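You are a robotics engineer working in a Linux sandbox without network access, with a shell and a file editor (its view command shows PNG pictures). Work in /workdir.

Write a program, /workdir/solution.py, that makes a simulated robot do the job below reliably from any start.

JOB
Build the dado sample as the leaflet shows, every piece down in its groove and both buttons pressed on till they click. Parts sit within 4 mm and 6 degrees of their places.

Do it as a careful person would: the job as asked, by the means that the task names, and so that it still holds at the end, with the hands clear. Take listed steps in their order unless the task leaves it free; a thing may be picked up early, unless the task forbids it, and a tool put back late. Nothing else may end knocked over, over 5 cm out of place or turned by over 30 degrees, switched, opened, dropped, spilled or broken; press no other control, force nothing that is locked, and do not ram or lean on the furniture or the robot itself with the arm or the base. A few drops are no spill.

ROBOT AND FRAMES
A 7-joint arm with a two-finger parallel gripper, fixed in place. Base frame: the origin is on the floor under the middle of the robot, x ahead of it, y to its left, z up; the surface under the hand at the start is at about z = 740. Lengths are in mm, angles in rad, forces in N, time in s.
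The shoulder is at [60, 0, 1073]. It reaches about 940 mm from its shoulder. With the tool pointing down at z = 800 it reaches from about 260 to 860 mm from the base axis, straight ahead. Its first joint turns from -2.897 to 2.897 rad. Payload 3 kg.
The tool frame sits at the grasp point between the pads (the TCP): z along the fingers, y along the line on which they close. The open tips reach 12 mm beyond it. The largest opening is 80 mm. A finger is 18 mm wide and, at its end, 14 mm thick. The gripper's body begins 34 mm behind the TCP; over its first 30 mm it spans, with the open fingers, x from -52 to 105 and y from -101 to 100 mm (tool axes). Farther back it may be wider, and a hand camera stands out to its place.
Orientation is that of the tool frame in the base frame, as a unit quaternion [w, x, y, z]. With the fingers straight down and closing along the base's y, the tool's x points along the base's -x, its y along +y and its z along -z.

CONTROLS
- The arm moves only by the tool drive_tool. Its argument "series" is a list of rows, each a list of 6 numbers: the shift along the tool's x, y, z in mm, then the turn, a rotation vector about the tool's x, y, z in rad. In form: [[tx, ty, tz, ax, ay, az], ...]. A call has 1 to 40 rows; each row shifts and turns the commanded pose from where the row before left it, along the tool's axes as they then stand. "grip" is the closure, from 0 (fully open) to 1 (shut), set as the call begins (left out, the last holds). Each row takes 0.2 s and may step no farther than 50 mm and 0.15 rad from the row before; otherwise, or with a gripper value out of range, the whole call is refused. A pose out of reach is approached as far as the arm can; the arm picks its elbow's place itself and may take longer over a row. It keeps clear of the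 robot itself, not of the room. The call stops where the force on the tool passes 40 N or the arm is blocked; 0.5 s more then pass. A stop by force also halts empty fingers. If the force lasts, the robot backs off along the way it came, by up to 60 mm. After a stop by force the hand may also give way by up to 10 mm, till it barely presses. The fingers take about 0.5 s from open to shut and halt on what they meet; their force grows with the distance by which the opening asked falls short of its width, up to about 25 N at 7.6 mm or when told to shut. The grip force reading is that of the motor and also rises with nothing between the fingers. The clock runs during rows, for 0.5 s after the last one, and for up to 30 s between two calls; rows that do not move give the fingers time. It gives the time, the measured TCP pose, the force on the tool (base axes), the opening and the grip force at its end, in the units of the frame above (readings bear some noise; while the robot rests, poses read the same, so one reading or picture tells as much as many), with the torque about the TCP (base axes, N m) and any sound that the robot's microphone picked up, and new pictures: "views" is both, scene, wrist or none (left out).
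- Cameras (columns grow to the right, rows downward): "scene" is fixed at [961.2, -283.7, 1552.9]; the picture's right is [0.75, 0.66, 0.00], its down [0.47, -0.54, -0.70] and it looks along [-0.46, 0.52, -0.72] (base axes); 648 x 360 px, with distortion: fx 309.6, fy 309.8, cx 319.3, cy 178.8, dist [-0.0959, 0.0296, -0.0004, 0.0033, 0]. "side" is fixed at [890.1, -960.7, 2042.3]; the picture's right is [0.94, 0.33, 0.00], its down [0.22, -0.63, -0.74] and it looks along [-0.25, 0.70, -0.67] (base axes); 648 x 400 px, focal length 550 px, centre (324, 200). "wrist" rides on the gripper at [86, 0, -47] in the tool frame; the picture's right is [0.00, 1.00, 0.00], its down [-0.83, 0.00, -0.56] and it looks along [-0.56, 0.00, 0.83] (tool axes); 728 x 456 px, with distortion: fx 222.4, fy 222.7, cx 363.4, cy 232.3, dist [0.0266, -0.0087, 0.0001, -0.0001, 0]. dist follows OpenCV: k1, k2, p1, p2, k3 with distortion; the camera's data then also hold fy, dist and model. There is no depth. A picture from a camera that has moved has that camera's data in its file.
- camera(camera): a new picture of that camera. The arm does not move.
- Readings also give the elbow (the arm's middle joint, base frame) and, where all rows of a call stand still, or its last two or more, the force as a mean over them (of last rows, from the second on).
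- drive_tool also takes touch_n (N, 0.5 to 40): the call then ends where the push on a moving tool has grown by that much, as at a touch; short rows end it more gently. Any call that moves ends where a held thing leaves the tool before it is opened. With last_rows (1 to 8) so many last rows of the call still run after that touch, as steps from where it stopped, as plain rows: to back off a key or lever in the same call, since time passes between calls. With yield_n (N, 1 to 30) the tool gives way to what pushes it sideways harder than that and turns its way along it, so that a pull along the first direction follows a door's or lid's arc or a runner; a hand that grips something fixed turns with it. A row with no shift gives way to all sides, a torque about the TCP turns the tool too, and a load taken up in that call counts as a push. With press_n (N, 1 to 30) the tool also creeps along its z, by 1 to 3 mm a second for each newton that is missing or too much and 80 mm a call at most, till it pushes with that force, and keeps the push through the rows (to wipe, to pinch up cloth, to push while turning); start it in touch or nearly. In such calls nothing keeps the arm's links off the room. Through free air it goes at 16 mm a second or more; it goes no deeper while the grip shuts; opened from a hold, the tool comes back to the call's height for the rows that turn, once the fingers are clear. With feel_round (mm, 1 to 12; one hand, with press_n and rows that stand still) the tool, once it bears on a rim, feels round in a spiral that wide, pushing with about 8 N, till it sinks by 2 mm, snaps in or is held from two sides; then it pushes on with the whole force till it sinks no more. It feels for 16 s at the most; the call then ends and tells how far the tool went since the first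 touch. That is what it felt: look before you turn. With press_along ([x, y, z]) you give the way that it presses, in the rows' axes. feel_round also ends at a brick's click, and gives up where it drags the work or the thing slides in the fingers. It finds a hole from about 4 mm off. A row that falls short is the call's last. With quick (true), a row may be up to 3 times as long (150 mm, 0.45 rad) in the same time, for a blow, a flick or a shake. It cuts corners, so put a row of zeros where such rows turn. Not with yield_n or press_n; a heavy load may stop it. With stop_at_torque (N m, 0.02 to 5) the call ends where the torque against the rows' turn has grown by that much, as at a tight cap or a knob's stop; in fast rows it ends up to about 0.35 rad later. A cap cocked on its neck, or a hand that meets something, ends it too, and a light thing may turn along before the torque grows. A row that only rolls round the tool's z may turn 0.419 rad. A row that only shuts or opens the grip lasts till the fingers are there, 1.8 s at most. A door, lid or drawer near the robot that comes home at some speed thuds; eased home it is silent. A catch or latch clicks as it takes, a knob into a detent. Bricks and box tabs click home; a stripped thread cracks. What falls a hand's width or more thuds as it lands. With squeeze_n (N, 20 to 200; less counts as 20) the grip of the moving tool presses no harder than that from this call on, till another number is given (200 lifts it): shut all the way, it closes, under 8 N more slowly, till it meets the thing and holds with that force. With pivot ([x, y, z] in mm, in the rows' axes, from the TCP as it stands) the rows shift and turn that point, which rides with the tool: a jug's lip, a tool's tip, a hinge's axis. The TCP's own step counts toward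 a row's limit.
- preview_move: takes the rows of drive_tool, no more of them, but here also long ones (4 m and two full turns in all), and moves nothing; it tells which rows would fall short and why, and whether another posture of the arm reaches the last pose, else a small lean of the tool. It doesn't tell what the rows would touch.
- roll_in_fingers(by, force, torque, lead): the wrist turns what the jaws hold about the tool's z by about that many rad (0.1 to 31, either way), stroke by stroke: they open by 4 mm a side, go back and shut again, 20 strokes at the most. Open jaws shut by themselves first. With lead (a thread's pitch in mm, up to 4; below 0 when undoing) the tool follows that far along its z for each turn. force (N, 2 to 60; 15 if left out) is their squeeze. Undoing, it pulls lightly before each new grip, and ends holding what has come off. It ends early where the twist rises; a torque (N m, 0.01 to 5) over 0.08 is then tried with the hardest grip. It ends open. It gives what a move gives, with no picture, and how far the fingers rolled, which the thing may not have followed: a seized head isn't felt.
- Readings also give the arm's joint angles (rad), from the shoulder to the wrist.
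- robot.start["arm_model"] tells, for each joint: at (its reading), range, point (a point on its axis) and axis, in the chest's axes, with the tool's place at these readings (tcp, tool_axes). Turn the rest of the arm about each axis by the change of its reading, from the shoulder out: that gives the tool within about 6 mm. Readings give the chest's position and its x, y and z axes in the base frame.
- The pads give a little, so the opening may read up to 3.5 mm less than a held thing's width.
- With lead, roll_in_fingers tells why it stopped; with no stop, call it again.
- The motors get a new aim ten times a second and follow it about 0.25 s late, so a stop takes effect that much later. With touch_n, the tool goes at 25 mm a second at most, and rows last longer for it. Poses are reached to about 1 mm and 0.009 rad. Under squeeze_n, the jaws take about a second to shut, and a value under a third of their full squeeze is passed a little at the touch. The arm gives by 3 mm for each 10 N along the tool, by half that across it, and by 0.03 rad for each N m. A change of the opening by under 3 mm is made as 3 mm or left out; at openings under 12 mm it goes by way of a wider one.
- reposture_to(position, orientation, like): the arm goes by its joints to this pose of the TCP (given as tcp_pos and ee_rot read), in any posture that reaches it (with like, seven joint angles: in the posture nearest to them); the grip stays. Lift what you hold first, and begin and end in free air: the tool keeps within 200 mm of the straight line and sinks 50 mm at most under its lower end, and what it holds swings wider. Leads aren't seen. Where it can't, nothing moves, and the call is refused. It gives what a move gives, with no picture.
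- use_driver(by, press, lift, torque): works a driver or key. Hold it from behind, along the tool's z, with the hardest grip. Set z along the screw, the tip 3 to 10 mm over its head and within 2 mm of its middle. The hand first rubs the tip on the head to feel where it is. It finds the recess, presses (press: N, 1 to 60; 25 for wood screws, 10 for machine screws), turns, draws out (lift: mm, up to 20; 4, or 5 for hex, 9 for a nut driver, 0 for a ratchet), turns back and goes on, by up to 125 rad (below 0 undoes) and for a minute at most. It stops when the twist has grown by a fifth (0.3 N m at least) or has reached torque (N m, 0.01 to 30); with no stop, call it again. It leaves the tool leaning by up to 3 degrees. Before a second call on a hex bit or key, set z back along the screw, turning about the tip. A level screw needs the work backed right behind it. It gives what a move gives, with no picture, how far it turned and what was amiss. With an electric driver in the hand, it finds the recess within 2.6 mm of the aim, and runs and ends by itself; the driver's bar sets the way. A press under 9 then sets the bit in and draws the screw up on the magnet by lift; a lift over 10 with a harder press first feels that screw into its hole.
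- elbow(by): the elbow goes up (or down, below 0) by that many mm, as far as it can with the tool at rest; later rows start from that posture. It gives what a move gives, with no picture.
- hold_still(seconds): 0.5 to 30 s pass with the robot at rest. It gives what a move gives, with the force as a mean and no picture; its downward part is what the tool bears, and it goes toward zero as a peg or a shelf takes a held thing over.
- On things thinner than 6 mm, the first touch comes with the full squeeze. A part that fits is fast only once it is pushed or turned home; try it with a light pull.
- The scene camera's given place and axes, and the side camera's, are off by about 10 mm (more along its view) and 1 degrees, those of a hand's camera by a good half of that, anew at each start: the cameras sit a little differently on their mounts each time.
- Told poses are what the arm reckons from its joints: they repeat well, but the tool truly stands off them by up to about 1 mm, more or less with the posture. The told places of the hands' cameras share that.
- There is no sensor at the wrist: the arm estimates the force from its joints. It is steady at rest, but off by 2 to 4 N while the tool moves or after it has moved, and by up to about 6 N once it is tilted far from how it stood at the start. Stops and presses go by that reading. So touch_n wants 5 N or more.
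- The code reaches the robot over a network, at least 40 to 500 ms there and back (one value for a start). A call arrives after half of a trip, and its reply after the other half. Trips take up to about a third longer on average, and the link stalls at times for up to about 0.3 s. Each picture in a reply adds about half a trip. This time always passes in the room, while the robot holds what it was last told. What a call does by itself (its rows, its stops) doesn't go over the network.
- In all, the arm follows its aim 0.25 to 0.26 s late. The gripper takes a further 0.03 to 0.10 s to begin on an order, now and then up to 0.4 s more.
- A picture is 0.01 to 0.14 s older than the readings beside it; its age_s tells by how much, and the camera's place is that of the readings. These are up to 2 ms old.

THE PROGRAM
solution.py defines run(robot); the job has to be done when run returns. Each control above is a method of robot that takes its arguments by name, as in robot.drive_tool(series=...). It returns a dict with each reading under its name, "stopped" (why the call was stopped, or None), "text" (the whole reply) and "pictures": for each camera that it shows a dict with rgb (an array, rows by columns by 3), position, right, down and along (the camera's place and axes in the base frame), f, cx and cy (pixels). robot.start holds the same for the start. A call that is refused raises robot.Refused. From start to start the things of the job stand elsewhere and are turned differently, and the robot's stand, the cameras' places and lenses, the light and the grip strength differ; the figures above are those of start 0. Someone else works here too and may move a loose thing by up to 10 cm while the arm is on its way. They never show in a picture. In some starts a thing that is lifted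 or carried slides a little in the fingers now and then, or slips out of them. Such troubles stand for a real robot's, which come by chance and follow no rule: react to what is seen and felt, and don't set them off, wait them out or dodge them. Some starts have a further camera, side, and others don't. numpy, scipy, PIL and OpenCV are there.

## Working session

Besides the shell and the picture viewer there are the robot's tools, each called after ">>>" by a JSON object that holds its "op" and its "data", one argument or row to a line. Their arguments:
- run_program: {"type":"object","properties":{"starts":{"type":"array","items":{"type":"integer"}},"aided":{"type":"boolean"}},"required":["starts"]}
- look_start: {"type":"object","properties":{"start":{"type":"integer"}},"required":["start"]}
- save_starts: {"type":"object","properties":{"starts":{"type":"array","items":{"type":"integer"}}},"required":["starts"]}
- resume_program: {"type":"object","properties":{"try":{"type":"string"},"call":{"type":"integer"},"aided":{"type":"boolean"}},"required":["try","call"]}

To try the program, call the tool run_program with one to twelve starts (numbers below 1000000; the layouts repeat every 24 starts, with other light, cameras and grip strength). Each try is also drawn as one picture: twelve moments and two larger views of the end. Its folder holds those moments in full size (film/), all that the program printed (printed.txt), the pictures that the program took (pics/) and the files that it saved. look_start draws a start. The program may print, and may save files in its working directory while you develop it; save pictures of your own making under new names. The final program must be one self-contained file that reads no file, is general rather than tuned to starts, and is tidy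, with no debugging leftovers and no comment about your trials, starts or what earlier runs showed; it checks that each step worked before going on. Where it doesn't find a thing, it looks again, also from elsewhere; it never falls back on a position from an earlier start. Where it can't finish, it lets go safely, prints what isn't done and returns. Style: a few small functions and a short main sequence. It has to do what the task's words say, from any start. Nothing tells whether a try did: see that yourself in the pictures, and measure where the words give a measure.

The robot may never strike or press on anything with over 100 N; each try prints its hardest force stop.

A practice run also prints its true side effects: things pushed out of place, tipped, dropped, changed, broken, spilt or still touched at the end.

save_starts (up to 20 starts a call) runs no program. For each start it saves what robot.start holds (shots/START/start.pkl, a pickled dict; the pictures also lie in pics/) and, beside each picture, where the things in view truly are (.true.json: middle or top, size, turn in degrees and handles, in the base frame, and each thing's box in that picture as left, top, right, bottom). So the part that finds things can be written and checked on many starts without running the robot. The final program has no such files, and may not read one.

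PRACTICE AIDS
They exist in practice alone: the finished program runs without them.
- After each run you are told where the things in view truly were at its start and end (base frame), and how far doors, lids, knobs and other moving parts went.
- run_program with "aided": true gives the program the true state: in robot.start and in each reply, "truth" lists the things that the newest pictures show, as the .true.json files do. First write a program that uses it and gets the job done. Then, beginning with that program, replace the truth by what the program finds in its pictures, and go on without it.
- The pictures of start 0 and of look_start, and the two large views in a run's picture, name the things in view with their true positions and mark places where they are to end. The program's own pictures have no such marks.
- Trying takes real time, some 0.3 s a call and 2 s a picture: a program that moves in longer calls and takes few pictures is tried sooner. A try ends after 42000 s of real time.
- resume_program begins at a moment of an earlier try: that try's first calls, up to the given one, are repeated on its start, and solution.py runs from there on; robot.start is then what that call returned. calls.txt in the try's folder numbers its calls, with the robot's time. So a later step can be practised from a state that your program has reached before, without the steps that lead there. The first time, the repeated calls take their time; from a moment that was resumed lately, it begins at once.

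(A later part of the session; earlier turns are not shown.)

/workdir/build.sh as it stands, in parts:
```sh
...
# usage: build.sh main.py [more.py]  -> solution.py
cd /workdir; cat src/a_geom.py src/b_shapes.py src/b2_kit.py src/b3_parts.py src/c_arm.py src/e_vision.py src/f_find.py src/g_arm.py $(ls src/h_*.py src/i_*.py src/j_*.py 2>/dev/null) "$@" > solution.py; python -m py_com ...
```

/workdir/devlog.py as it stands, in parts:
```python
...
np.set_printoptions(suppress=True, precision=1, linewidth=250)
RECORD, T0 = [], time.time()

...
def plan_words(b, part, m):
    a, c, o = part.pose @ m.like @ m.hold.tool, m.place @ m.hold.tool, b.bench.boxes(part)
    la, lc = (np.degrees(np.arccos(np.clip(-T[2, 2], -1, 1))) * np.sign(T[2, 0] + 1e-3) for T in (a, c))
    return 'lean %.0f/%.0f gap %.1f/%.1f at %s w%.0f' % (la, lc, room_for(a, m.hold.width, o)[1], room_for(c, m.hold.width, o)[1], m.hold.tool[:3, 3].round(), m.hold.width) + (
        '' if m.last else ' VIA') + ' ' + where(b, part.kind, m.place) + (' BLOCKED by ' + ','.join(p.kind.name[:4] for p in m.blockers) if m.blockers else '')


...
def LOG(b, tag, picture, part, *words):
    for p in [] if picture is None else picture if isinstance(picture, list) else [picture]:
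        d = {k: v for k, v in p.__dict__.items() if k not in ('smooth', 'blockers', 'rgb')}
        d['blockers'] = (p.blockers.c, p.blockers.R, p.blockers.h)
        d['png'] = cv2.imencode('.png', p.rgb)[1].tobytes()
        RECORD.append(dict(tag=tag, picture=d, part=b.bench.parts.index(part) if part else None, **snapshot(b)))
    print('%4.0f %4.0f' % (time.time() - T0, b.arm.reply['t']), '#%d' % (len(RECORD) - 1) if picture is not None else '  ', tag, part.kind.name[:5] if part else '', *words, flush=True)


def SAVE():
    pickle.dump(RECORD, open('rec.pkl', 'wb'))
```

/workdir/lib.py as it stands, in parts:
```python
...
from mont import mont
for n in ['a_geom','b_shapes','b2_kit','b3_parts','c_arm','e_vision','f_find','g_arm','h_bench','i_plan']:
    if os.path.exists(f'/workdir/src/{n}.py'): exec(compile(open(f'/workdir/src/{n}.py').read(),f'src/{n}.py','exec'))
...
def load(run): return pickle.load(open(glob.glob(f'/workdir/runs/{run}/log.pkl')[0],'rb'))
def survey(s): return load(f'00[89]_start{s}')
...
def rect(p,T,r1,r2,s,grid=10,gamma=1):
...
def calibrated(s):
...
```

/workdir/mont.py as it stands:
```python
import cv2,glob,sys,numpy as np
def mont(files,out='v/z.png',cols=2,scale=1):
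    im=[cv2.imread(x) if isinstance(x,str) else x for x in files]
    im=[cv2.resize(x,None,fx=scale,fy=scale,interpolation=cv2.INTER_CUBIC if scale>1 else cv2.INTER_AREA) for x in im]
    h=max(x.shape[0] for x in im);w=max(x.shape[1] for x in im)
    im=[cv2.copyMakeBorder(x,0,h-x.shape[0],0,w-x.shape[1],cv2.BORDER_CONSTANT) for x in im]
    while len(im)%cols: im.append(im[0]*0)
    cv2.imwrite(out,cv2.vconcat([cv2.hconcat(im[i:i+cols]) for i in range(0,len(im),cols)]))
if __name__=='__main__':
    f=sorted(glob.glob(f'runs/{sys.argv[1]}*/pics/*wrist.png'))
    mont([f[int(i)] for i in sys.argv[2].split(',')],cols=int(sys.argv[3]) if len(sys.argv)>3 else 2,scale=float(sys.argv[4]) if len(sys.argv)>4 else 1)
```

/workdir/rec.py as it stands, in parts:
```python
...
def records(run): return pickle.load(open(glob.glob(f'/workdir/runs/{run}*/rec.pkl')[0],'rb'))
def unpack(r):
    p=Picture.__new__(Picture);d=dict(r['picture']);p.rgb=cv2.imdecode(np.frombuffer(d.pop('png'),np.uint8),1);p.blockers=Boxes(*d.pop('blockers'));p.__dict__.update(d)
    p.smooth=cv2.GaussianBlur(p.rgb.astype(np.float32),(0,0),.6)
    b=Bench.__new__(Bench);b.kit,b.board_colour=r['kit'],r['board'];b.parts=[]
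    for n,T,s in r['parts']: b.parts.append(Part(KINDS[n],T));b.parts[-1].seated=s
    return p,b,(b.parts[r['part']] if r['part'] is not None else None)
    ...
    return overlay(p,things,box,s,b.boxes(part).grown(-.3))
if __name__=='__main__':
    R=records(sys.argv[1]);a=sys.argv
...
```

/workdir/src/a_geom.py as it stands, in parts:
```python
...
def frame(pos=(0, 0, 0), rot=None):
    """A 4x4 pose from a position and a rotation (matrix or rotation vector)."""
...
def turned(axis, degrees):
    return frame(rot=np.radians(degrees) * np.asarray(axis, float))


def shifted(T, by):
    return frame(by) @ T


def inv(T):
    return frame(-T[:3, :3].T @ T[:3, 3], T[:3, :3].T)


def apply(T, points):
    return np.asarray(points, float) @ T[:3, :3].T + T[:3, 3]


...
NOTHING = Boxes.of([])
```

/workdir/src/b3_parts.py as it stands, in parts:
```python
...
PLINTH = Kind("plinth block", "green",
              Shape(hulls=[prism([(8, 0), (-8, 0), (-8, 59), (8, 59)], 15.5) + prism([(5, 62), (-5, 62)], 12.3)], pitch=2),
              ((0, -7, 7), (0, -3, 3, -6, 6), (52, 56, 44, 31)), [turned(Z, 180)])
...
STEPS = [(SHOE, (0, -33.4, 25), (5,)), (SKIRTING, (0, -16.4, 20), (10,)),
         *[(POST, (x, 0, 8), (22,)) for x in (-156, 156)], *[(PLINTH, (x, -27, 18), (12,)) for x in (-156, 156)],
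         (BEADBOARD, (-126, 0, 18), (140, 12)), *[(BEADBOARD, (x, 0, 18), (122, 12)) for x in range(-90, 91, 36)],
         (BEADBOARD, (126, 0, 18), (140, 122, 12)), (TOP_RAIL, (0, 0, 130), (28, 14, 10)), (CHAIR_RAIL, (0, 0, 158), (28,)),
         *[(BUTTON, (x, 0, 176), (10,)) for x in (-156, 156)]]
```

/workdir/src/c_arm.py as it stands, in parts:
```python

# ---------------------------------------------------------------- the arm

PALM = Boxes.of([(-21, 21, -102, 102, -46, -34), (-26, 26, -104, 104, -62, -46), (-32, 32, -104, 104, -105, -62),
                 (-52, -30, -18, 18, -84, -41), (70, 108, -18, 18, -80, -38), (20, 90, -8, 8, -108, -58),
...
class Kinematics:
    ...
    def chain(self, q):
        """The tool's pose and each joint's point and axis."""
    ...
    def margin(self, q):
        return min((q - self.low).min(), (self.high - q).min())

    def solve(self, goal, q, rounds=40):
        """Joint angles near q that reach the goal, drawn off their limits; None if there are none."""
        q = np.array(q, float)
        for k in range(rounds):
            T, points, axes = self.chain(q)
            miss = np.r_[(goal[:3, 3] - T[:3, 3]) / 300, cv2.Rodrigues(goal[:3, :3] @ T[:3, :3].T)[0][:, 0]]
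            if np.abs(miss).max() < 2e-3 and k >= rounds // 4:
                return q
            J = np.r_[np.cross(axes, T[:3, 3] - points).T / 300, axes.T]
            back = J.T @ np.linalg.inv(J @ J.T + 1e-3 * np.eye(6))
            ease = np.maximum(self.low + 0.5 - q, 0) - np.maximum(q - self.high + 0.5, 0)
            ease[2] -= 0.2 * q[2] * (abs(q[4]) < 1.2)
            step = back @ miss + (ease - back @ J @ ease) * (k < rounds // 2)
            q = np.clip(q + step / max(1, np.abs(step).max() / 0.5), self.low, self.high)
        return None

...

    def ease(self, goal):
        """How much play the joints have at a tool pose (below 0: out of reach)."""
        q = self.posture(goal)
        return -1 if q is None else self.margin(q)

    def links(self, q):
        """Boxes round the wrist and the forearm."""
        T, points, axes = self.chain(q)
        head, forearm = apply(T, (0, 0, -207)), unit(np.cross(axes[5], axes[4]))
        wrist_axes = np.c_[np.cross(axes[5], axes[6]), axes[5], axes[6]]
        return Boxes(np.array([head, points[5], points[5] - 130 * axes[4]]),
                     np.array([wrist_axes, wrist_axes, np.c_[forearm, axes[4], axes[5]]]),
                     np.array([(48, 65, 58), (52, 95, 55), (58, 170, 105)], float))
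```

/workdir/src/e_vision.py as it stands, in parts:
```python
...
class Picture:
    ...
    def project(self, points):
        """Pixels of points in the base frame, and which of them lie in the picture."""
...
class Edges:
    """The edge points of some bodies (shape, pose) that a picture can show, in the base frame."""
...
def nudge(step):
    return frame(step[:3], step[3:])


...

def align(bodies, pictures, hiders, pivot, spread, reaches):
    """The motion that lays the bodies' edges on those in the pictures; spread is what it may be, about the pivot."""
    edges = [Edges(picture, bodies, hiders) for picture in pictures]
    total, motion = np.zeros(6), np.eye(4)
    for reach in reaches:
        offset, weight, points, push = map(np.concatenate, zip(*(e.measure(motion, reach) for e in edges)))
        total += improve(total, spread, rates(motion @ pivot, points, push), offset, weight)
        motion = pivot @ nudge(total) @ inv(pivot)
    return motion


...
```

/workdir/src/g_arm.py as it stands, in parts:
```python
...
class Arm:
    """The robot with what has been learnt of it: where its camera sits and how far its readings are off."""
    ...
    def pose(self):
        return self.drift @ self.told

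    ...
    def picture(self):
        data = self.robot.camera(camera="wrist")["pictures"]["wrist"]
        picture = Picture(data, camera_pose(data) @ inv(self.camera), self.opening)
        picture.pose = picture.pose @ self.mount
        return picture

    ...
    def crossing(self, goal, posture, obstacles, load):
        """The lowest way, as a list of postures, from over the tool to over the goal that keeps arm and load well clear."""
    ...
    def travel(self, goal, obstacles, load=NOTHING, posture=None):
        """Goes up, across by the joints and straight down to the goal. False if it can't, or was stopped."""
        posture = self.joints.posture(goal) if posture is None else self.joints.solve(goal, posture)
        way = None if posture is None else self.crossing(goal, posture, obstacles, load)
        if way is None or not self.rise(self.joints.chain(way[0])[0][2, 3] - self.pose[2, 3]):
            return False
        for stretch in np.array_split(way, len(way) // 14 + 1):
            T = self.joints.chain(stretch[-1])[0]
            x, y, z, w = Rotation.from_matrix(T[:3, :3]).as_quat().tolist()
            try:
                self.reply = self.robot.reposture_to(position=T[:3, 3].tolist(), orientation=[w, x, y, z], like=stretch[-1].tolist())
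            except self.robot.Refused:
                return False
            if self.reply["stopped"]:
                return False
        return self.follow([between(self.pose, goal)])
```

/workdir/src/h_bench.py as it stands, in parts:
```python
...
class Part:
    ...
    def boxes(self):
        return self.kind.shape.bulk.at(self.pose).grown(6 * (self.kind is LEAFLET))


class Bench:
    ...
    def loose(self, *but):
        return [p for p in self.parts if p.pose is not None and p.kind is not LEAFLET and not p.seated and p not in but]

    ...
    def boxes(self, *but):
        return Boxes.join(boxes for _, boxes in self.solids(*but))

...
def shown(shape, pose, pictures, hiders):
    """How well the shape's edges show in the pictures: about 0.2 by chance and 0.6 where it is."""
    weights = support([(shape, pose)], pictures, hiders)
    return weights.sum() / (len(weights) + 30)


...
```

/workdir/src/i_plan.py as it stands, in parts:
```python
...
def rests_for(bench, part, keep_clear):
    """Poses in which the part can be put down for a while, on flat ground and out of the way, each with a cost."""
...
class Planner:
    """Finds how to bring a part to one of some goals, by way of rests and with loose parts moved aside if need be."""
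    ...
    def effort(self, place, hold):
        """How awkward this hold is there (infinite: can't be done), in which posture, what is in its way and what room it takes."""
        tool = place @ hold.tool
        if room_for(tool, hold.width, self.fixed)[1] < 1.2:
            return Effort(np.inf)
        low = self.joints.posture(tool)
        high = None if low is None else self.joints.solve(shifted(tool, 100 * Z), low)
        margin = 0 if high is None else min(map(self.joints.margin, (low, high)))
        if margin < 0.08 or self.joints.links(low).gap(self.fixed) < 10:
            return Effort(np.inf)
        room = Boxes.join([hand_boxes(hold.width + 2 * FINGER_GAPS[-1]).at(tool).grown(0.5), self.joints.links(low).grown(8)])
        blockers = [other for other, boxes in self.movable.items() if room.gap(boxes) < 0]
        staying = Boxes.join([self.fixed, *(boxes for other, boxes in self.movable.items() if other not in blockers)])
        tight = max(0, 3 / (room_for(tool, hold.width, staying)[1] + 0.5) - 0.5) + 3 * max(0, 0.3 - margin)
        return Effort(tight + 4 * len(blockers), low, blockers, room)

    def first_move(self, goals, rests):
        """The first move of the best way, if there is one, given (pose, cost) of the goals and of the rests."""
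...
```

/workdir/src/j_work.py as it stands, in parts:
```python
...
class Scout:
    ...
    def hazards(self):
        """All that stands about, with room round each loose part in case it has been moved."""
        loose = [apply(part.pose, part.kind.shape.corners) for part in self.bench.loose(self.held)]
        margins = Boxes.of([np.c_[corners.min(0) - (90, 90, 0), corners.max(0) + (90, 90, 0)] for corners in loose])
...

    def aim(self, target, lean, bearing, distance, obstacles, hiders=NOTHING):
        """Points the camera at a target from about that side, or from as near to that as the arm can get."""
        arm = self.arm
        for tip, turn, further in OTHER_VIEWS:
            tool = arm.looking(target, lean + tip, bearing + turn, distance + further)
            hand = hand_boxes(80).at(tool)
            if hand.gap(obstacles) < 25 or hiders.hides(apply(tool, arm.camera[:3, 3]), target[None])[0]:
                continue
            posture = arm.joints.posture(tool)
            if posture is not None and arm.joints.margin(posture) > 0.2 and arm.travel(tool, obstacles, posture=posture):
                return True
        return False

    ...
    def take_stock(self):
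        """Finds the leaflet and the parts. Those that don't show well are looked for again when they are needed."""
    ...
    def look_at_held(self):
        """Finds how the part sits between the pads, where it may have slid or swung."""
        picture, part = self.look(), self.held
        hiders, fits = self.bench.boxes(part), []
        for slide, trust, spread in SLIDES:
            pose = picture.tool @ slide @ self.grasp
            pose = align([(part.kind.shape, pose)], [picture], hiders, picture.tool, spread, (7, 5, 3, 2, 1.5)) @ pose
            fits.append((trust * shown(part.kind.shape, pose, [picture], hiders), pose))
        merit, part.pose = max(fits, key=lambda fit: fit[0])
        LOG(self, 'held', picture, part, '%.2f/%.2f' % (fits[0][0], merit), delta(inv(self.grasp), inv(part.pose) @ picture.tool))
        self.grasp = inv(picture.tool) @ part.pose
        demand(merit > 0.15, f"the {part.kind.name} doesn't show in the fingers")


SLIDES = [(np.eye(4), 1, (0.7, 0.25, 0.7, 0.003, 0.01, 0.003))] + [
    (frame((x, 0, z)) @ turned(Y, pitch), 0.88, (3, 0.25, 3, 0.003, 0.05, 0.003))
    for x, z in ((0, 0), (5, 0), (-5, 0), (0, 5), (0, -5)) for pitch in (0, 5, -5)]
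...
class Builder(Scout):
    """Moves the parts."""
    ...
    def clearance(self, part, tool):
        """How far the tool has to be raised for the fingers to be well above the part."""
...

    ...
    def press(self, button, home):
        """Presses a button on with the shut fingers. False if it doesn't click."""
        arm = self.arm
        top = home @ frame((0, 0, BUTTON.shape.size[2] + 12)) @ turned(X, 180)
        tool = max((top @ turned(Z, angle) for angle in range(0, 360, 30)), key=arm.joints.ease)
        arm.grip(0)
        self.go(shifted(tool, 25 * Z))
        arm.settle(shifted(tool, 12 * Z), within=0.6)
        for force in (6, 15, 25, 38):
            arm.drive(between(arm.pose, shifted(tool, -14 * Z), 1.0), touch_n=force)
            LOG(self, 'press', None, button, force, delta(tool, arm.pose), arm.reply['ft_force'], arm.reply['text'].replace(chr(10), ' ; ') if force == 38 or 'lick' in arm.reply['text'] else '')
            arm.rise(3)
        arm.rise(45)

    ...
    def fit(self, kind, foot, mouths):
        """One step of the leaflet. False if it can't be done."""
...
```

```bash
cd /workdir; sed -i "s/'g_arm','h_bench','i_plan'\]/'g_arm','h_bench','i_plan','j_work']/" lib.py; cat >> lib.py <<'EOF'
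exec(open('/workdir/devlog.py').read().replace('def LOG','def LOG0'));np.set_printoptions(precision=2)
def LOG(*a): pass
EOF
python - <<'EOF'
s=open('/workdir/rec.py').read()
s=s.replace("if __name__=='__main__':",'''def revive(run,n):
    """an offline Builder at record n"""
    r=records(run)[n];p,b,part=unpack(r);s=int(glob.glob(f'/workdir/runs/{run}*')[0].split('start')[1].split('_')[0])
    st=survey(s%24)[0]
    if os.path.exists(f'/workdir/shots/{s}/start.pkl'): st=pickle.load(open(f'/workdir/shots/{s}/start.pkl','rb'))
    B=Builder.__new__(Builder);B.bench=b;B.arm=Arm(type('R',(),dict(start=st)));B.arm.mount,B.arm.drift=r['mount'],r['drift']
    T=inv(r['drift'])@p.tool;x,y,z,w=Rotation.from_matrix(T[:3,:3]).as_quat()
    B.arm.reply=dict(tcp_pos=T[:3,3],ee_rot=[w,x,y,z],gripper_width=80,t=0,stopped=None);B.arm.reply['joint angles']=r['q']
    B.grasp=r['grasp'];B.held=None if r['held'] is None else b.parts[r['held']]
    return B,part,p
if __name__=='__main__':''')
open('/workdir/rec.py','w').write(s)
EOF
cat > t1.py <<'EOF'
from rec import *
B,part,p=revive('016',36);b=B.bench;J=B.arm.joints
home=b.kit@frame((-156,-27,18))
import cProfile,pstats
pr=cProfile.Profile();pr.enable()
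m=Planner(J,b,part,b.loose(part)).first_move([(home@l,0) for l in PLINTH.alike],rests_for(b,part,NOTHING))
pr.disable();pstats.Stats(pr).sort_stats('cumtime').print_stats(12)
print(plan_words(B,part,m),np.array(m.postures))
tool=part.pose@m.like@m.hold.tool;g=shifted(tool,B.clearance(part,tool)*Z)
q=J.solve(g,m.postures[0]);print(q,B.arm.reply['joint angles'])
for h in range(0,500,40): print(h,J.solve(shifted(g,h*Z),q))
print(B.arm.crossing(g,q,B.hazards(),NOTHING))
EOF
export OMP_NUM_THREADS=1; python t1.py 2>&1 | grep -v '^$' | cut -c1-170; python rec.py 016 15,17 1 part
```

```text
         11015409 function calls (11013443 primitive calls) in 19.220 seconds
   Ordered by: cumulative time
   List reduced from 174 to 12 due to restriction <12>
   ncalls  tottime  percall  cumtime  percall filename:lineno(function)
        1    0.111    0.111   18.585   18.585 src/i_plan.py:114(first_move)
     2118    0.060    0.000   13.123    0.006 src/i_plan.py:98(effort)
     2230    0.916    0.000    7.352    0.003 src/c_arm.py:50(solve)
     2039    2.505    0.001    5.189    0.003 src/i_plan.py:64(cheapest_way)
     1001    0.033    0.000    4.793    0.005 src/c_arm.py:66(posture)
    30130    1.916    0.000    4.268    0.000 src/c_arm.py:36(chain)
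     3039    0.060    0.000    3.822    0.001 src/i_plan.py:27(room_for)
    26614    1.503    0.000    3.483    0.000 src/a_geom.py:111(gap)
   218288    0.438    0.000    2.160    0.000 src/a_geom.py:20(frame)
   256625    1.793    0.000    1.793    0.000 {method 'reduce' of 'numpy.ufunc' objects}
    18351    1.771    0.000    1.771    0.000 {method 'argmin' of 'numpy.ndarray' objects}
lean -15/-15 gap 12.0/12.0 at [ 1.  0. 55.] w16 VIA @(-404,-110,31) tilt 0 yaw -150 [[ 2.38  0.77 -1.    2.24  0.68  0.75  1.77]
 [ 1.74  0.61 -0.4   2.02 -0.07  0.57  1.73]
 [ 1.31  1.07 -0.    1.07 -0.    1.79 -3.14]
 [-0.39  1.14  1.16  2.22 -2.44  0.73  1.6 ]]
[ 2.45  0.67 -1.1   2.27  0.55  0.8   1.83] [1.206, 0.11, 0.058, 2.323, 0.016, 0.867, 0.096]
0 [ 2.45  0.67 -1.1   2.27  0.55  0.8   1.83]
40 [ 2.53  0.59 -1.21  2.27  0.46  0.87  1.88]
80 [ 2.65  0.59 -1.36  2.26  0.44  0.96  1.86]
120 [ 2.76  0.73 -1.53  2.21  0.56  1.12  1.75]
160 [ 2.79  0.9  -1.66  2.16  0.67  1.29  1.65]
200 [ 2.78  1.   -1.76  2.1   0.72  1.44  1.58]
240 [ 2.76  1.07 -1.85  2.03  0.74  1.56  1.53]
280 [ 2.72  1.1  -1.92  1.95  0.74  1.67  1.5 ]
320 [ 2.69  1.08 -1.97  1.86  0.71  1.75  1.49]
360 [ 2.67  1.02 -2.    1.76  0.66  1.81  1.51]
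400 [ 2.65  0.94 -2.    1.65  0.6   1.87  1.54]
440 [ 2.63  0.83 -1.98  1.52  0.52  1.92  1.59]
480 [ 2.6   0.7  -1.91  1.36  0.43  1.99  1.66]
[[ 1.24 -0.13  0.02  2.04  0.02  1.39  0.1 ]
 [ 1.28 -0.1  -0.03  2.04  0.05  1.4   0.14]
 [ 1.33 -0.06 -0.09  2.04  0.07  1.41  0.18]
 [ 1.37 -0.02 -0.15  2.03  0.09  1.42  0.23]
 [ 1.42  0.01 -0.21  2.03  0.11  1.43  0.27]
 [ 1.46  0.05 -0.27  2.03  0.13  1.44  0.31]
 [ 1.51  0.09 -0.33  2.02  0.15  1.44  0.35]
 [ 1.55  0.13 -0.39  2.02  0.18  1.45  0.4 ]
 [ 1.6   0.16 -0.45  2.02  0.2   1.46  0.44]
 [ 1.64  0.2  -0.51  2.02  0.22  1.47  0.48]
 [ 1.69  0.24 -0.56  2.01  0.24  1.48  0.52]
 [ 1.73  0.28 -0.62  2.01  0.26  1.49  0.56]
 [ 1.78  0.31 -0.68  2.01  0.28  1.49  0.61]
 [ 1.82  0.35 -0.74  2.    0.31  1.5   0.65]
 [ 1.87  0.39 -0.8   2.    0.33  1.51  0.69]
 [ 1.91  0.43 -0.86  2.    0.35  1.52  0.73]
 [ 1.96  0.46 -0.92  2.    0.37  1.53  0.78]
 [ 2.    0.5  -0.98  1.99  0.39  1.54  0.82]
 [ 2.05  0.54 -1.03  1.99  0.42  1.54  0.86]
 [ 2.09  0.58 -1.09  1.99  0.44  1.55  0.9 ]
 [ 2.14  0.61 -1.15  1.98  0.46  1.56  0.95]
 [ 2.18  0.65 -1.21  1.98  0.48  1.57  0.99]
 [ 2.23  0.69 -1.27  1.98  0.5   1.58  1.03]
 [ 2.27  0.73 -1.33  1.98  0.52  1.59  1.07]
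 [ 2.32  0.76 -1.39  1.97  0.55  1.59  1.12]
 [ 2.36  0.8  -1.45  1.97  0.57  1.6   1.16]
 [ 2.41  0.84 -1.5   1.97  0.59  1.61  1.2 ]
 [ 2.45  0.88 -1.56  1.97  0.61  1.62  1.24]
 [ 2.5   0.91 -1.62  1.96  0.63  1.63  1.29]
 [ 2.54  0.95 -1.68  1.96  0.65  1.64  1.33]
 [ 2.59  0.99 -1.74  1.96  0.68  1.64  1.37]
 [ 2.63  1.03 -1.8   1.95  0.7   1.65  1.41]
 [ 2.68  1.06 -1.86  1.95  0.72  1.66  1.46]
 [ 2.72  1.1  -1.92  1.95  0.74  1.67  1.5 ]]
```

View /workdir/v/z.png

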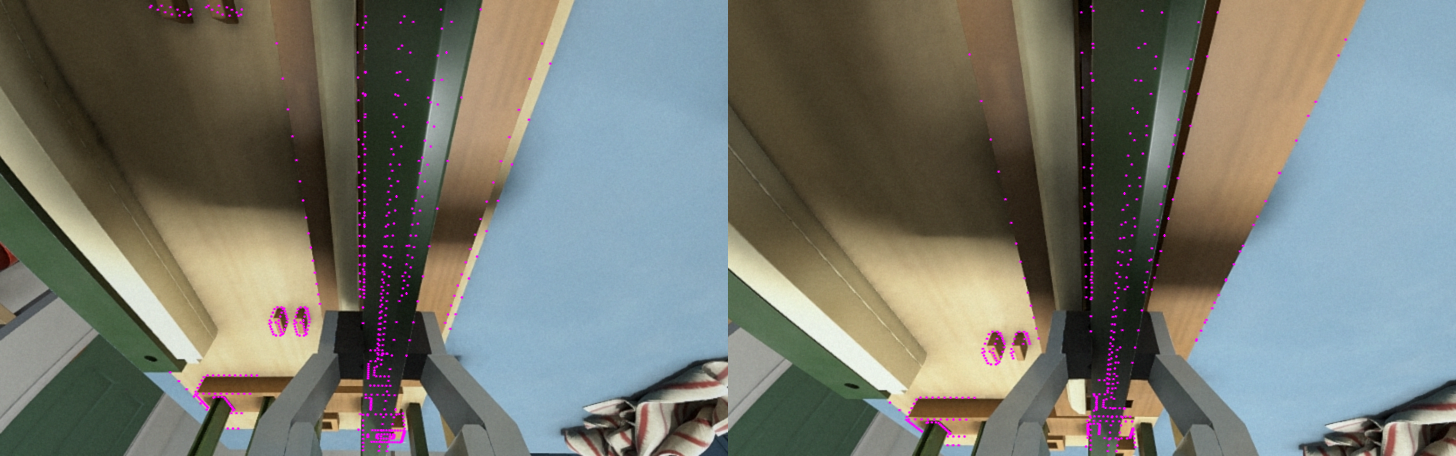

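```bash
cd /workdir; export OMP_NUM_THREADS=1; cat > t1.py <<'EOF'
from lib import *
ims=[]
for s in range(0,24,2):
    P,m,K=calibrated(s)
    acc=0;w=0
    for p in P:
        T=K@frame((0,0,-12));im=rect(p,T,(-640,640),(-340,520),.4,0).astype(float)
        a=np.arange(-640,640,2.5);b=np.arange(520,-340,-2.5);A,B=np.meshgrid(a,b);G=apply(T,np.stack([A,B,0*A],-1))
        px,seen=p.project(G);d=np.linalg.norm(G-p.pose[:3,3],axis=-1);ww=seen*(px[...,1]<290)*(400/d)**12
        acc=acc+im*ww[...,None];w=w+ww
    im=(acc/(w[...,None]+1e-12)).astype(np.uint8);cv2.putText(im,str(s),(5,20),0,.7,(0,0,255),2);ims.append(im)
mont(ims,cols=3)
EOF
python t1.py
```

```text
(no output)
```

View /workdir/v/z.png

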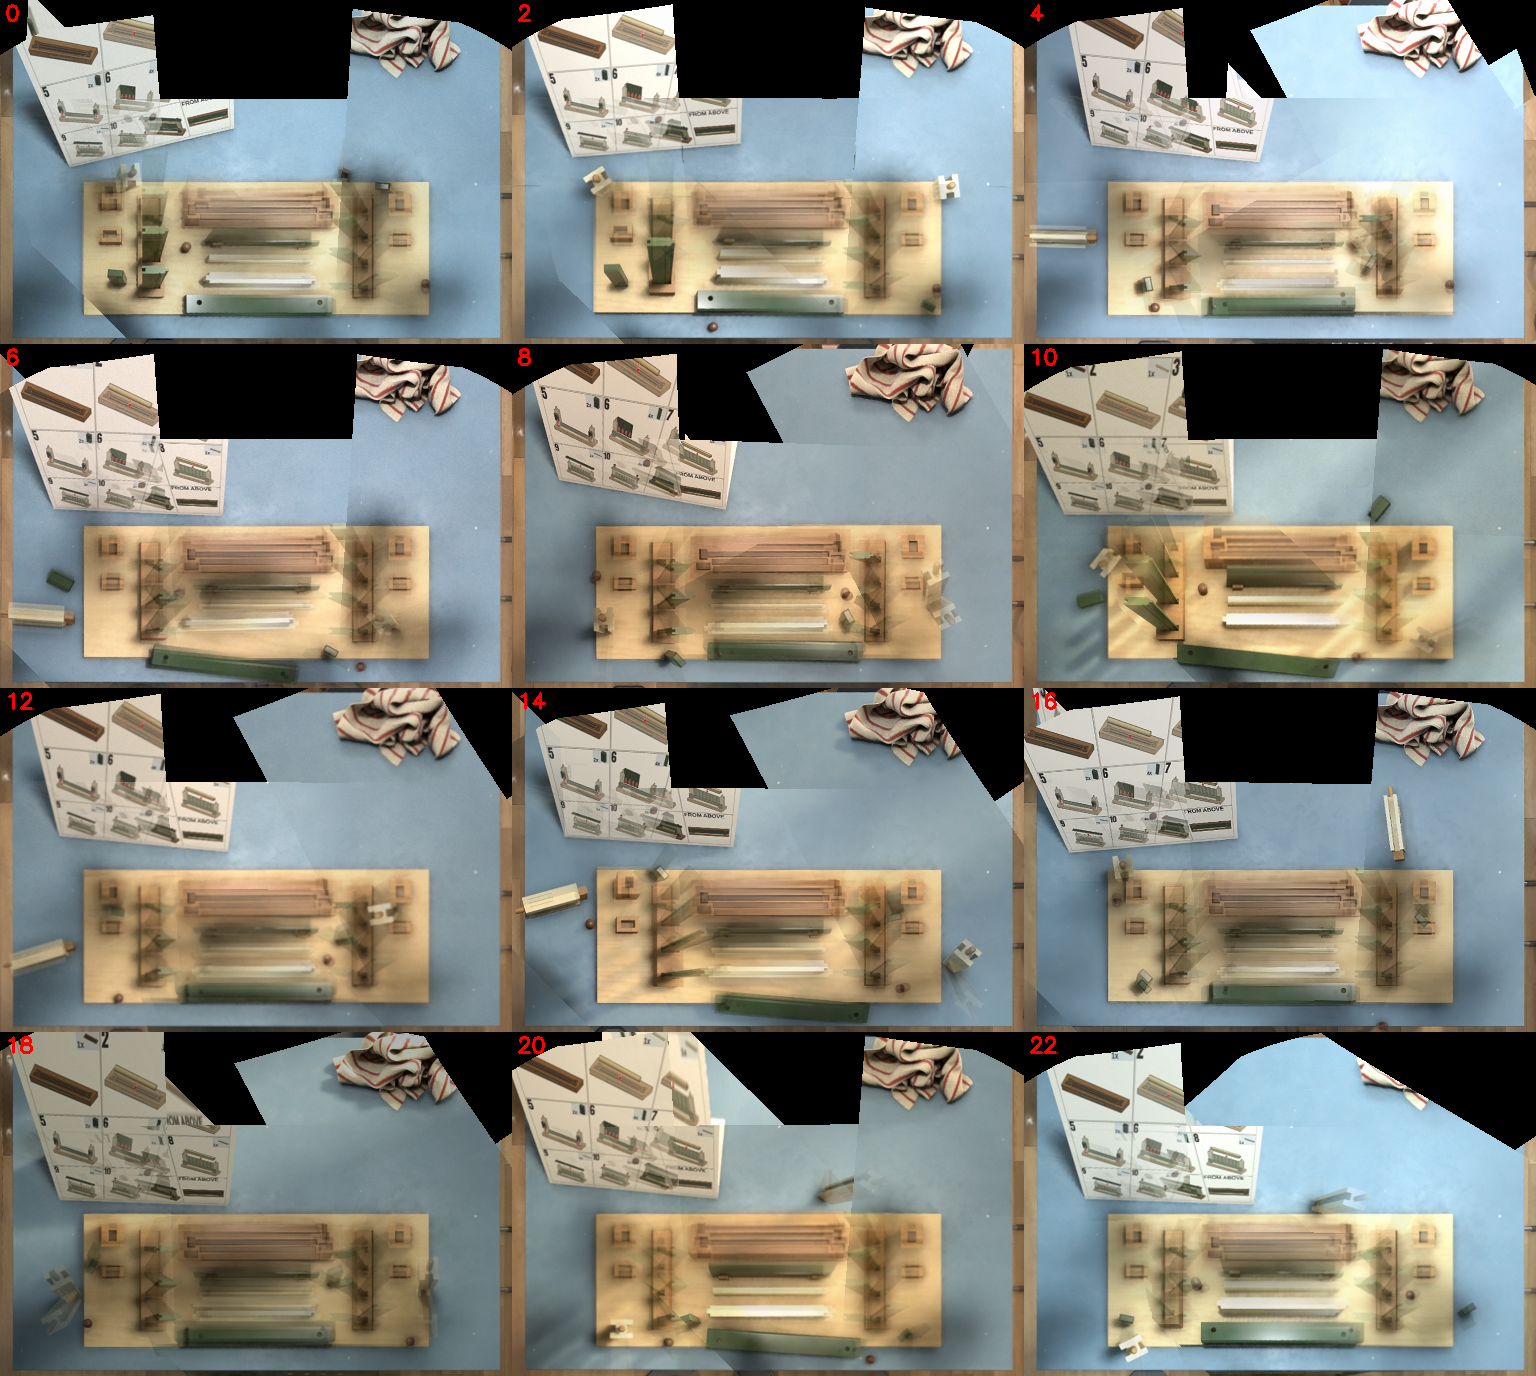

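```bash
cd /workdir; python - <<'EOF'
def sub(f,a,b,n=1):
    s=open(f).read();assert a in s,(f,a);open(f,'w').write(s.replace(a,b))
open('ed.py','w').write('''def sub(f,a,b):
    f='/workdir/src/'+f if not f.startswith('/') else f
    s=open(f).read();assert s.count(a)==1,(f,s.count(a),a);open(f,'w').write(s.replace(a,b))
def cut(f,a,b,new):
    """replace from the start of a up to the start of b (None: the end)"""
    f='/workdir/src/'+f if not f.startswith('/') else f
    s=open(f).read();assert s.count(a)==1,(f,s.count(a),a);i=s.index(a);j=len(s) if b is None else s.index(b,i+1);open(f,'w').write(s[:i]+new+s[j:])
''')
from ed import *
cut('c_arm.py','    def solve(','    def ease(','''    def solve(self, goal, q, easing=0):
        """Joint angles near q that reach the goal, drawn off their limits for some rounds; None if there are none."""
        q = np.array(q, float)
        for k in range(easing + 20):
            T, points, axes = self.chain(q)
            miss = np.r_[(goal[:3, 3] - T[:3, 3]) / 300, cv2.Rodrigues(goal[:3, :3] @ T[:3, :3].T)[0][:, 0]]
            if np.abs(miss).max() < 2e-3 and k >= easing:
                return q
            J = np.r_[np.cross(axes, T[:3, 3] - points).T / 300, axes.T]
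            back = J.T @ np.linalg.inv(J @ J.T + 1e-3 * np.eye(6))
            ease = np.maximum(self.low + 0.35 - q, 0) - np.maximum(q - self.high + 0.35, 0)
            ease[2] -= 0.2 * q[2] * (abs(q[4]) < 1.2)
            step = back @ miss + (ease - back @ J @ ease) * (k < easing)
            q = np.clip(q + step / max(1, np.abs(step).max() / 0.5), self.low, self.high)
        return None

    def posture(self, goal):
        """Joint angles for a tool pose: with the elbow up if that leaves enough play, else with the wrist turned over."""
        wrist, found = apply(goal, (0, 0, -207)) - self.points[1], []
        for swing, wrist_turn in ((0, 0), (-0.7, 2), (0.7, -2)) if np.linalg.norm(wrist) < 830 else ():
            q = np.array([np.arctan2(wrist[1], wrist[0]) - swing, 0.3 + 0.7 * abs(swing), swing, 1.9, wrist_turn, 0.8, 0])
            twist = (inv(self.chain(q)[0]) @ goal)[:3, :3]
            roll = np.arctan2(twist[1, 0] - twist[0, 1], twist[0, 0] + twist[1, 1])
            middle = (self.low[6] + self.high[6]) / 2
            q[6] = np.clip((roll - middle + np.pi) % (2 * np.pi) - np.pi + middle, self.low[6], self.high[6])
            found += [q for q in [self.solve(goal, q, 10)] if q is not None]
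            if not swing and found and self.margin(found[0]) > 0.15:
                break
        return min(found, key=self.strain, default=None)

    def strain(self, q):
        """How awkward a posture is, with the elbow swung out or a joint near its end."""
        return abs(q[2]) + 8 * max(0, 0.25 - self.margin(q))

''')
cut('c_arm.py','    def ease(','    def links(','''    def strain_at(self, goal):
        q = self.posture(goal)
        return np.inf if q is None else self.strain(q)

''')
sub('j_work.py','tool = max((top @ turned(Z, angle) for angle in range(0, 360, 30)), key=arm.joints.ease)','tool = min((top @ turned(Z, angle) for angle in range(0, 360, 30)), key=arm.joints.strain_at)')
sub('j_work.py','arm.joints.margin(posture) > 0.2 and','arm.joints.strain(posture) < 0.7 and')
sub('i_plan.py',' + 3 * max(0, 0.3 - margin)',' + max(0, max(map(self.joints.strain, (low, high))) - 0.25)')
sub('g_arm.py','''            except self.robot.Refused:
''','''            except self.robot.Refused as refusal:
                print("REFUSED", refusal, stretch[-1], self.reply["joint angles"])  # DEV
''')
sub('e_vision.py','''def align(bodies, pictures, hiders, pivot, spread, reaches):
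    """The motion that lays the bodies' edges on those in the pictures; spread is what it may be, about the pivot."""
    edges = [Edges(picture, bodies, hiders) for picture in pictures]
    total, motion = np.zeros(6), np.eye(4)
''','''def align(bodies, pictures, hiders, pivot, spread, reaches, start=(0,) * 6):
    """The motion that lays the bodies' edges on those in the pictures; spread is what it may be, about the pivot."""
    edges = [Edges(picture, bodies, hiders) for picture in pictures]
    total = np.array(start, float)
    motion = pivot @ nudge(total) @ inv(pivot)
''')
cut('j_work.py','        hiders, fits = self.bench','        merit, part.pose = max(fits','''        hiders, fits = self.bench.boxes(part), []
        for start, doubt, spread in SLIDES:
            pose = align([part.body], [picture], hiders, picture.tool, spread, (7, 5, 3, 2, 1.5), start) @ part.pose
            fits.append((shown(part.kind.shape, pose, [picture], hiders) - doubt, pose))
''')
cut('j_work.py','SLIDES = ','\n\n# ------','''SLIDES = [((0,) * 6, 0, (0.7, 0.25, 0.7, 0.003, 0.01, 0.003))] + [
    ((x, 0, z, 0, pitch, 0), 0.07, (3, 0.25, 3, 0.003, 0.05, 0.003))
    for x, z in ((0, 0), (5, 0), (-5, 0), (0, 5), (0, -5)) for pitch in (0, 0.1, -0.1)]
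''')
EOF
cat > tmain.py <<'EOF'


def run(robot):
    builder = Builder(robot)
    try:
        builder.take_stock()
        for n, step in enumerate(STEPS):
            if not builder.fit(*step):
                print('RESULT failed at', n, step[0].name)
                break
        else:
            print('RESULT done')
    finally:
        SAVE()
EOF
python - <<'EOF'
s=open('/workdir/devlog.py').read()
s=s.replace("""    print('%4.0f %4.0f' % (time.time() - T0, b.arm.reply['t']), '#%d' % (len(RECORD) - 1) if picture is not None else '  ', tag, part.kind.name[:5] if part else '', *words, flush=True)""",
"""    print('%4.0f %4.0f' % (time.time() - T0, b.arm.reply['t']), '#%d' % (len(RECORD) - 1) if picture is not None else '  ', tag, part.kind.name[:5] if part else '', *words, file=TEXT)""")
s=s.replace("RECORD, T0 = [], time.time()","""import builtins, io
RECORD, T0, TEXT = [], time.time(), io.StringIO()


def print(*a, **k):
    builtins.print(*a, file=TEXT)
    if 'file' not in k:
        builtins.print(*a)""")
s+="    open('log.txt', 'w').write(TEXT.getvalue())\n"
open('/workdir/devlog.py','w').write(s)
EOF
sed -i "s/.replace('def LOG','def LOG0')/.replace('def LOG','def LOG0').replace('def print','def print0')/" lib.py
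./build.sh devlog.py tmain.py
```

```text
(no output)
```

>>> {"op": "run_program", "data": {
  "starts": [0,2,3,4]
}}

```text
start 0: the program ran to its end; ended at 667 s after 381 calls; force stops 0; side effects: none; picture: runs/017_start0/film.png
truly, at the start (base frame, mm): beadboard middle [251.0, 414.0, 813.0], turned -45.0 degrees; beadboard middle [294.0, 456.0, 813.0], turned -45.0 degrees; beadboard middle [336.0, 498.0, 813.0], turned -45.0 degrees; beadboard middle [378.0, 541.0, 813.0], turned -45.0 degrees; fluted post middle [381.0, 647.0, 841.0], turned 50.0 degrees; plinth block middle [209.0, 475.0, 783.0], turned 130.0 degrees; beadboard middle [626.0, 39.0, 813.0], turned -45.0 degrees; beadboard middle [668.0, 81.0, 813.0], turned -45.0 degrees; beadboard middle [711.0, 124.0, 813.0], turned -45.0 degrees; beadboard middle [753.0, 166.0, 813.0], turned -45.0 degrees; fluted post middle [792.0, 270.0, 829.0], turned 122.0 degrees; plinth block middle [845.0, 173.0, 783.0], turned 131.0 degrees; skirting board middle [515.0, 303.0, 776.0], turned -45.0 degrees; shoe moulding middle [484.0, 271.0, 761.0], turned -45.0 degrees; grooved top rail middle [450.0, 237.0, 766.0], turned -45.0 degrees; chair rail middle [408.0, 196.0, 761.0], turned -45.0 degrees
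truly, at the end (base frame, mm): beadboard middle [685.0, -87.0, 813.0], turned -45.0 degrees; beadboard middle [294.0, 456.0, 813.0], turned -45.0 degrees; beadboard middle [226.0, 654.0, 801.0], turned 45.0 degrees; beadboard middle [378.0, 541.0, 813.0], turned -45.0 degrees; fluted post middle [470.0, 478.0, 849.0], turned -45.0 degrees; plinth block middle [209.0, 475.0, 783.0], turned 130.0 degrees; beadboard middle [626.0, 39.0, 813.0], turned -45.0 degrees; beadboard middle [668.0, 81.0, 813.0], turned -45.0 degrees; beadboard middle [711.0, 124.0, 813.0], turned -45.0 degrees; beadboard middle [753.0, 166.0, 813.0], turned -45.0 degrees; fluted post middle [690.0, 257.0, 849.0], turned 135.0 degrees; plinth block middle [845.0, 173.0, 783.0], turned 131.0 degrees; skirting board middle [568.0, 356.0, 796.0], turned -45.0 degrees; shoe moulding middle [555.0, 344.0, 786.0], turned -45.0 degrees; grooved top rail middle [450.0, 237.0, 766.0], turned -45.0 degrees; chair rail middle [408.0, 196.0, 761.0], turned -45.0 degrees
Trying again: the shoe moulding has slid
Trying again: the post has been moved
Trying again: there is no way for the arm
Trying again: there is no way for the arm
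Trying again: there is no way for the arm
Trying again: there is no way for the arm
Trying again: there is no way for the arm
RESULT failed at 4 plinth block

start 2: the program ran to its end; ended at 168 s after 106 calls; force stops 0; side effects: none; picture: runs/017_start2/film.png
truly, at the start (base frame, mm): beadboard middle [216.0, 449.0, 813.0], turned -45.0 degrees; beadboard middle [258.0, 491.0, 813.0], turned -45.0 degrees; beadboard middle [301.0, 534.0, 813.0], turned -45.0 degrees; beadboard middle [343.0, 576.0, 813.0], turned -45.0 degrees; fluted post middle [291.0, 727.0, 841.0], turned 168.0 degrees; plinth block middle [150.0, 519.0, 783.0], turned -43.0 degrees; beadboard middle [590.0, 74.0, 813.0], turned -45.0 degrees; beadboard middle [633.0, 117.0, 813.0], turned -45.0 degrees; beadboard middle [675.0, 159.0, 813.0], turned -45.0 degrees; beadboard middle [718.0, 202.0, 813.0], turned -45.0 degrees; fluted post middle [871.0, 133.0, 841.0], turned -128.0 degrees; plinth block middle [655.0, -47.0, 783.0], turned 105.0 degrees; skirting board middle [479.0, 338.0, 776.0], turned -45.0 degrees; shoe moulding middle [448.0, 307.0, 761.0], turned -45.0 degrees; grooved top rail middle [414.0, 273.0, 766.0], turned -45.0 degrees; chair rail middle [373.0, 231.0, 761.0], turned -45.0 degrees
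truly, at the end (base frame, mm): beadboard middle [216.0, 449.0, 813.0], turned -45.0 degrees; beadboard middle [258.0, 491.0, 813.0], turned -45.0 degrees; beadboard middle [301.0, 534.0, 813.0], turned -45.0 degrees; beadboard middle [343.0, 576.0, 813.0], turned -45.0 degrees; fluted post middle [291.0, 727.0, 841.0], turned 168.0 degrees; plinth block middle [150.0, 519.0, 783.0], turned -43.0 degrees; beadboard middle [590.0, 74.0, 813.0], turned -45.0 degrees; beadboard middle [633.0, 117.0, 813.0], turned -45.0 degrees; beadboard middle [675.0, 159.0, 813.0], turned -45.0 degrees; beadboard middle [718.0, 202.0, 813.0], turned -45.0 degrees; fluted post middle [871.0, 133.0, 841.0], turned -128.0 degrees; plinth block middle [655.0, -47.0, 783.0], turned 105.0 degrees; skirting board middle [479.0, 338.0, 776.0], turned -45.0 degrees; shoe moulding middle [448.0, 307.0, 761.0], turned -45.0 degrees; grooved top rail middle [414.0, 273.0, 766.0], turned -45.0 degrees; chair rail middle [373.0, 231.0, 761.0], turned -45.0 degrees
Trying again: the shoe moulding has been moved
Trying again: there is no way to take the shoe moulding
Trying again: the shoe moulding has been moved
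Trying again: the shoe moulding has been moved
Trying again: the shoe moulding has been moved
RESULT failed at 0 shoe moulding

start 3: the program ran to its end; ended at 188 s after 102 calls; force stops 0; side effects: none; picture: runs/017_start3/film.png
truly, at the start (base frame, mm): beadboard middle [216.0, 449.0, 813.0], turned -45.0 degrees; beadboard middle [258.0, 491.0, 813.0], turned -45.0 degrees; beadboard middle [301.0, 534.0, 813.0], turned -45.0 degrees; beadboard middle [343.0, 576.0, 813.0], turned -45.0 degrees; fluted post middle [151.0, 504.0, 841.0], turned 94.0 degrees; plinth block middle [402.0, 624.0, 783.0], turned -144.0 degrees; beadboard middle [590.0, 74.0, 813.0], turned -45.0 degrees; beadboard middle [633.0, 117.0, 813.0], turned -45.0 degrees; beadboard middle [675.0, 159.0, 813.0], turned -45.0 degrees; beadboard middle [718.0, 202.0, 813.0], turned -45.0 degrees; fluted post middle [791.0, 200.0, 841.0], turned 27.0 degrees; plinth block middle [584.0, 173.0, 783.0], turned 33.0 degrees; skirting board middle [479.0, 338.0, 776.0], turned -45.0 degrees; shoe moulding middle [448.0, 307.0, 761.0], turned -45.0 degrees; grooved top rail middle [414.0, 273.0, 766.0], turned -45.0 degrees; chair rail middle [373.0, 231.0, 761.0], turned -45.0 degrees
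truly, at the end (base frame, mm): beadboard middle [216.0, 449.0, 813.0], turned -45.0 degrees; beadboard middle [258.0, 491.0, 813.0], turned -45.0 degrees; beadboard middle [301.0, 534.0, 813.0], turned -45.0 degrees; beadboard middle [343.0, 576.0, 813.0], turned -45.0 degrees; fluted post middle [151.0, 504.0, 841.0], turned 94.0 degrees; plinth block middle [402.0, 624.0, 783.0], turned -144.0 degrees; beadboard middle [590.0, 74.0, 813.0], turned -45.0 degrees; beadboard middle [633.0, 117.0, 813.0], turned -45.0 degrees; beadboard middle [675.0, 159.0, 813.0], turned -45.0 degrees; beadboard middle [718.0, 202.0, 813.0], turned -45.0 degrees; fluted post middle [791.0, 200.0, 841.0], turned 27.0 degrees; plinth block middle [584.0, 173.0, 783.0], turned 33.0 degrees; skirting board middle [479.0, 338.0, 776.0], turned -45.0 degrees; shoe moulding middle [752.0, 28.0, 761.0], turned 45.0 degrees; grooved top rail middle [414.0, 273.0, 766.0], turned -45.0 degrees; chair rail middle [373.0, 231.0, 761.0], turned -45.0 degrees
Trying again: the shoe moulding has slid
Trying again: there is no way to take the shoe moulding
Trying again: there is no way to take the shoe moulding
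Trying again: there is no way to take the shoe moulding
Trying again: there is no way to take the shoe moulding
RESULT failed at 0 shoe moulding

start 4: the program ran to its end; ended at 522 s after 379 calls; force stops 0; side effects: none; picture: runs/017_start4/film.png
truly, at the start (base frame, mm): beadboard middle [357.0, 449.0, 813.0], turned -45.0 degrees; beadboard middle [400.0, 491.0, 813.0], turned -45.0 degrees; beadboard middle [442.0, 534.0, 813.0], turned -45.0 degrees; beadboard middle [484.0, 576.0, 813.0], turned -45.0 degrees; fluted post middle [250.0, 737.0, 758.0], turned -47.0 degrees; plinth block middle [310.0, 507.0, 783.0], turned 56.0 degrees; beadboard middle [732.0, 74.0, 813.0], turned -45.0 degrees; beadboard middle [774.0, 117.0, 813.0], turned -45.0 degrees; beadboard middle [817.0, 159.0, 813.0], turned -45.0 degrees; beadboard middle [859.0, 202.0, 813.0], turned -45.0 degrees; fluted post middle [753.0, 207.0, 841.0], turned 82.0 degrees; plinth block middle [725.0, 144.0, 783.0], turned 13.0 degrees; skirting board middle [621.0, 338.0, 776.0], turned -45.0 degrees; shoe moulding middle [590.0, 307.0, 761.0], turned -45.0 degrees; grooved top rail middle [556.0, 273.0, 766.0], turned -45.0 degrees; chair rail middle [514.0, 231.0, 761.0], turned -45.0 degrees
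truly, at the end (base frame, mm): beadboard middle [357.0, 449.0, 813.0], turned -45.0 degrees; beadboard middle [400.0, 491.0, 813.0], turned -45.0 degrees; beadboard middle [442.0, 534.0, 813.0], turned -45.0 degrees; beadboard middle [484.0, 576.0, 813.0], turned -45.0 degrees; fluted post middle [250.0, 737.0, 758.0], turned -47.0 degrees; plinth block middle [310.0, 507.0, 783.0], turned 56.0 degrees; beadboard middle [732.0, 74.0, 813.0], turned -45.0 degrees; beadboard middle [774.0, 117.0, 813.0], turned -45.0 degrees; beadboard middle [817.0, 159.0, 813.0], turned -45.0 degrees; beadboard middle [859.0, 202.0, 813.0], turned -45.0 degrees; fluted post middle [753.0, 207.0, 841.0], turned 82.0 degrees; plinth block middle [725.0, 144.0, 783.0], turned 13.0 degrees; skirting board middle [621.0, 338.0, 776.0], turned -45.0 degrees; shoe moulding middle [348.0, 649.0, 761.0], turned -135.0 degrees; grooved top rail middle [556.0, 273.0, 766.0], turned -45.0 degrees; chair rail middle [514.0, 231.0, 761.0], turned -45.0 degrees
Trying again: the shoe moulding doesn't go in
Trying again: the shoe moulding has slid
Trying again: the shoe moulding doesn't go in
Trying again: there is no way to take the shoe moulding
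Trying again: there is no way to take the shoe moulding
RESULT failed at 0 shoe moulding
```

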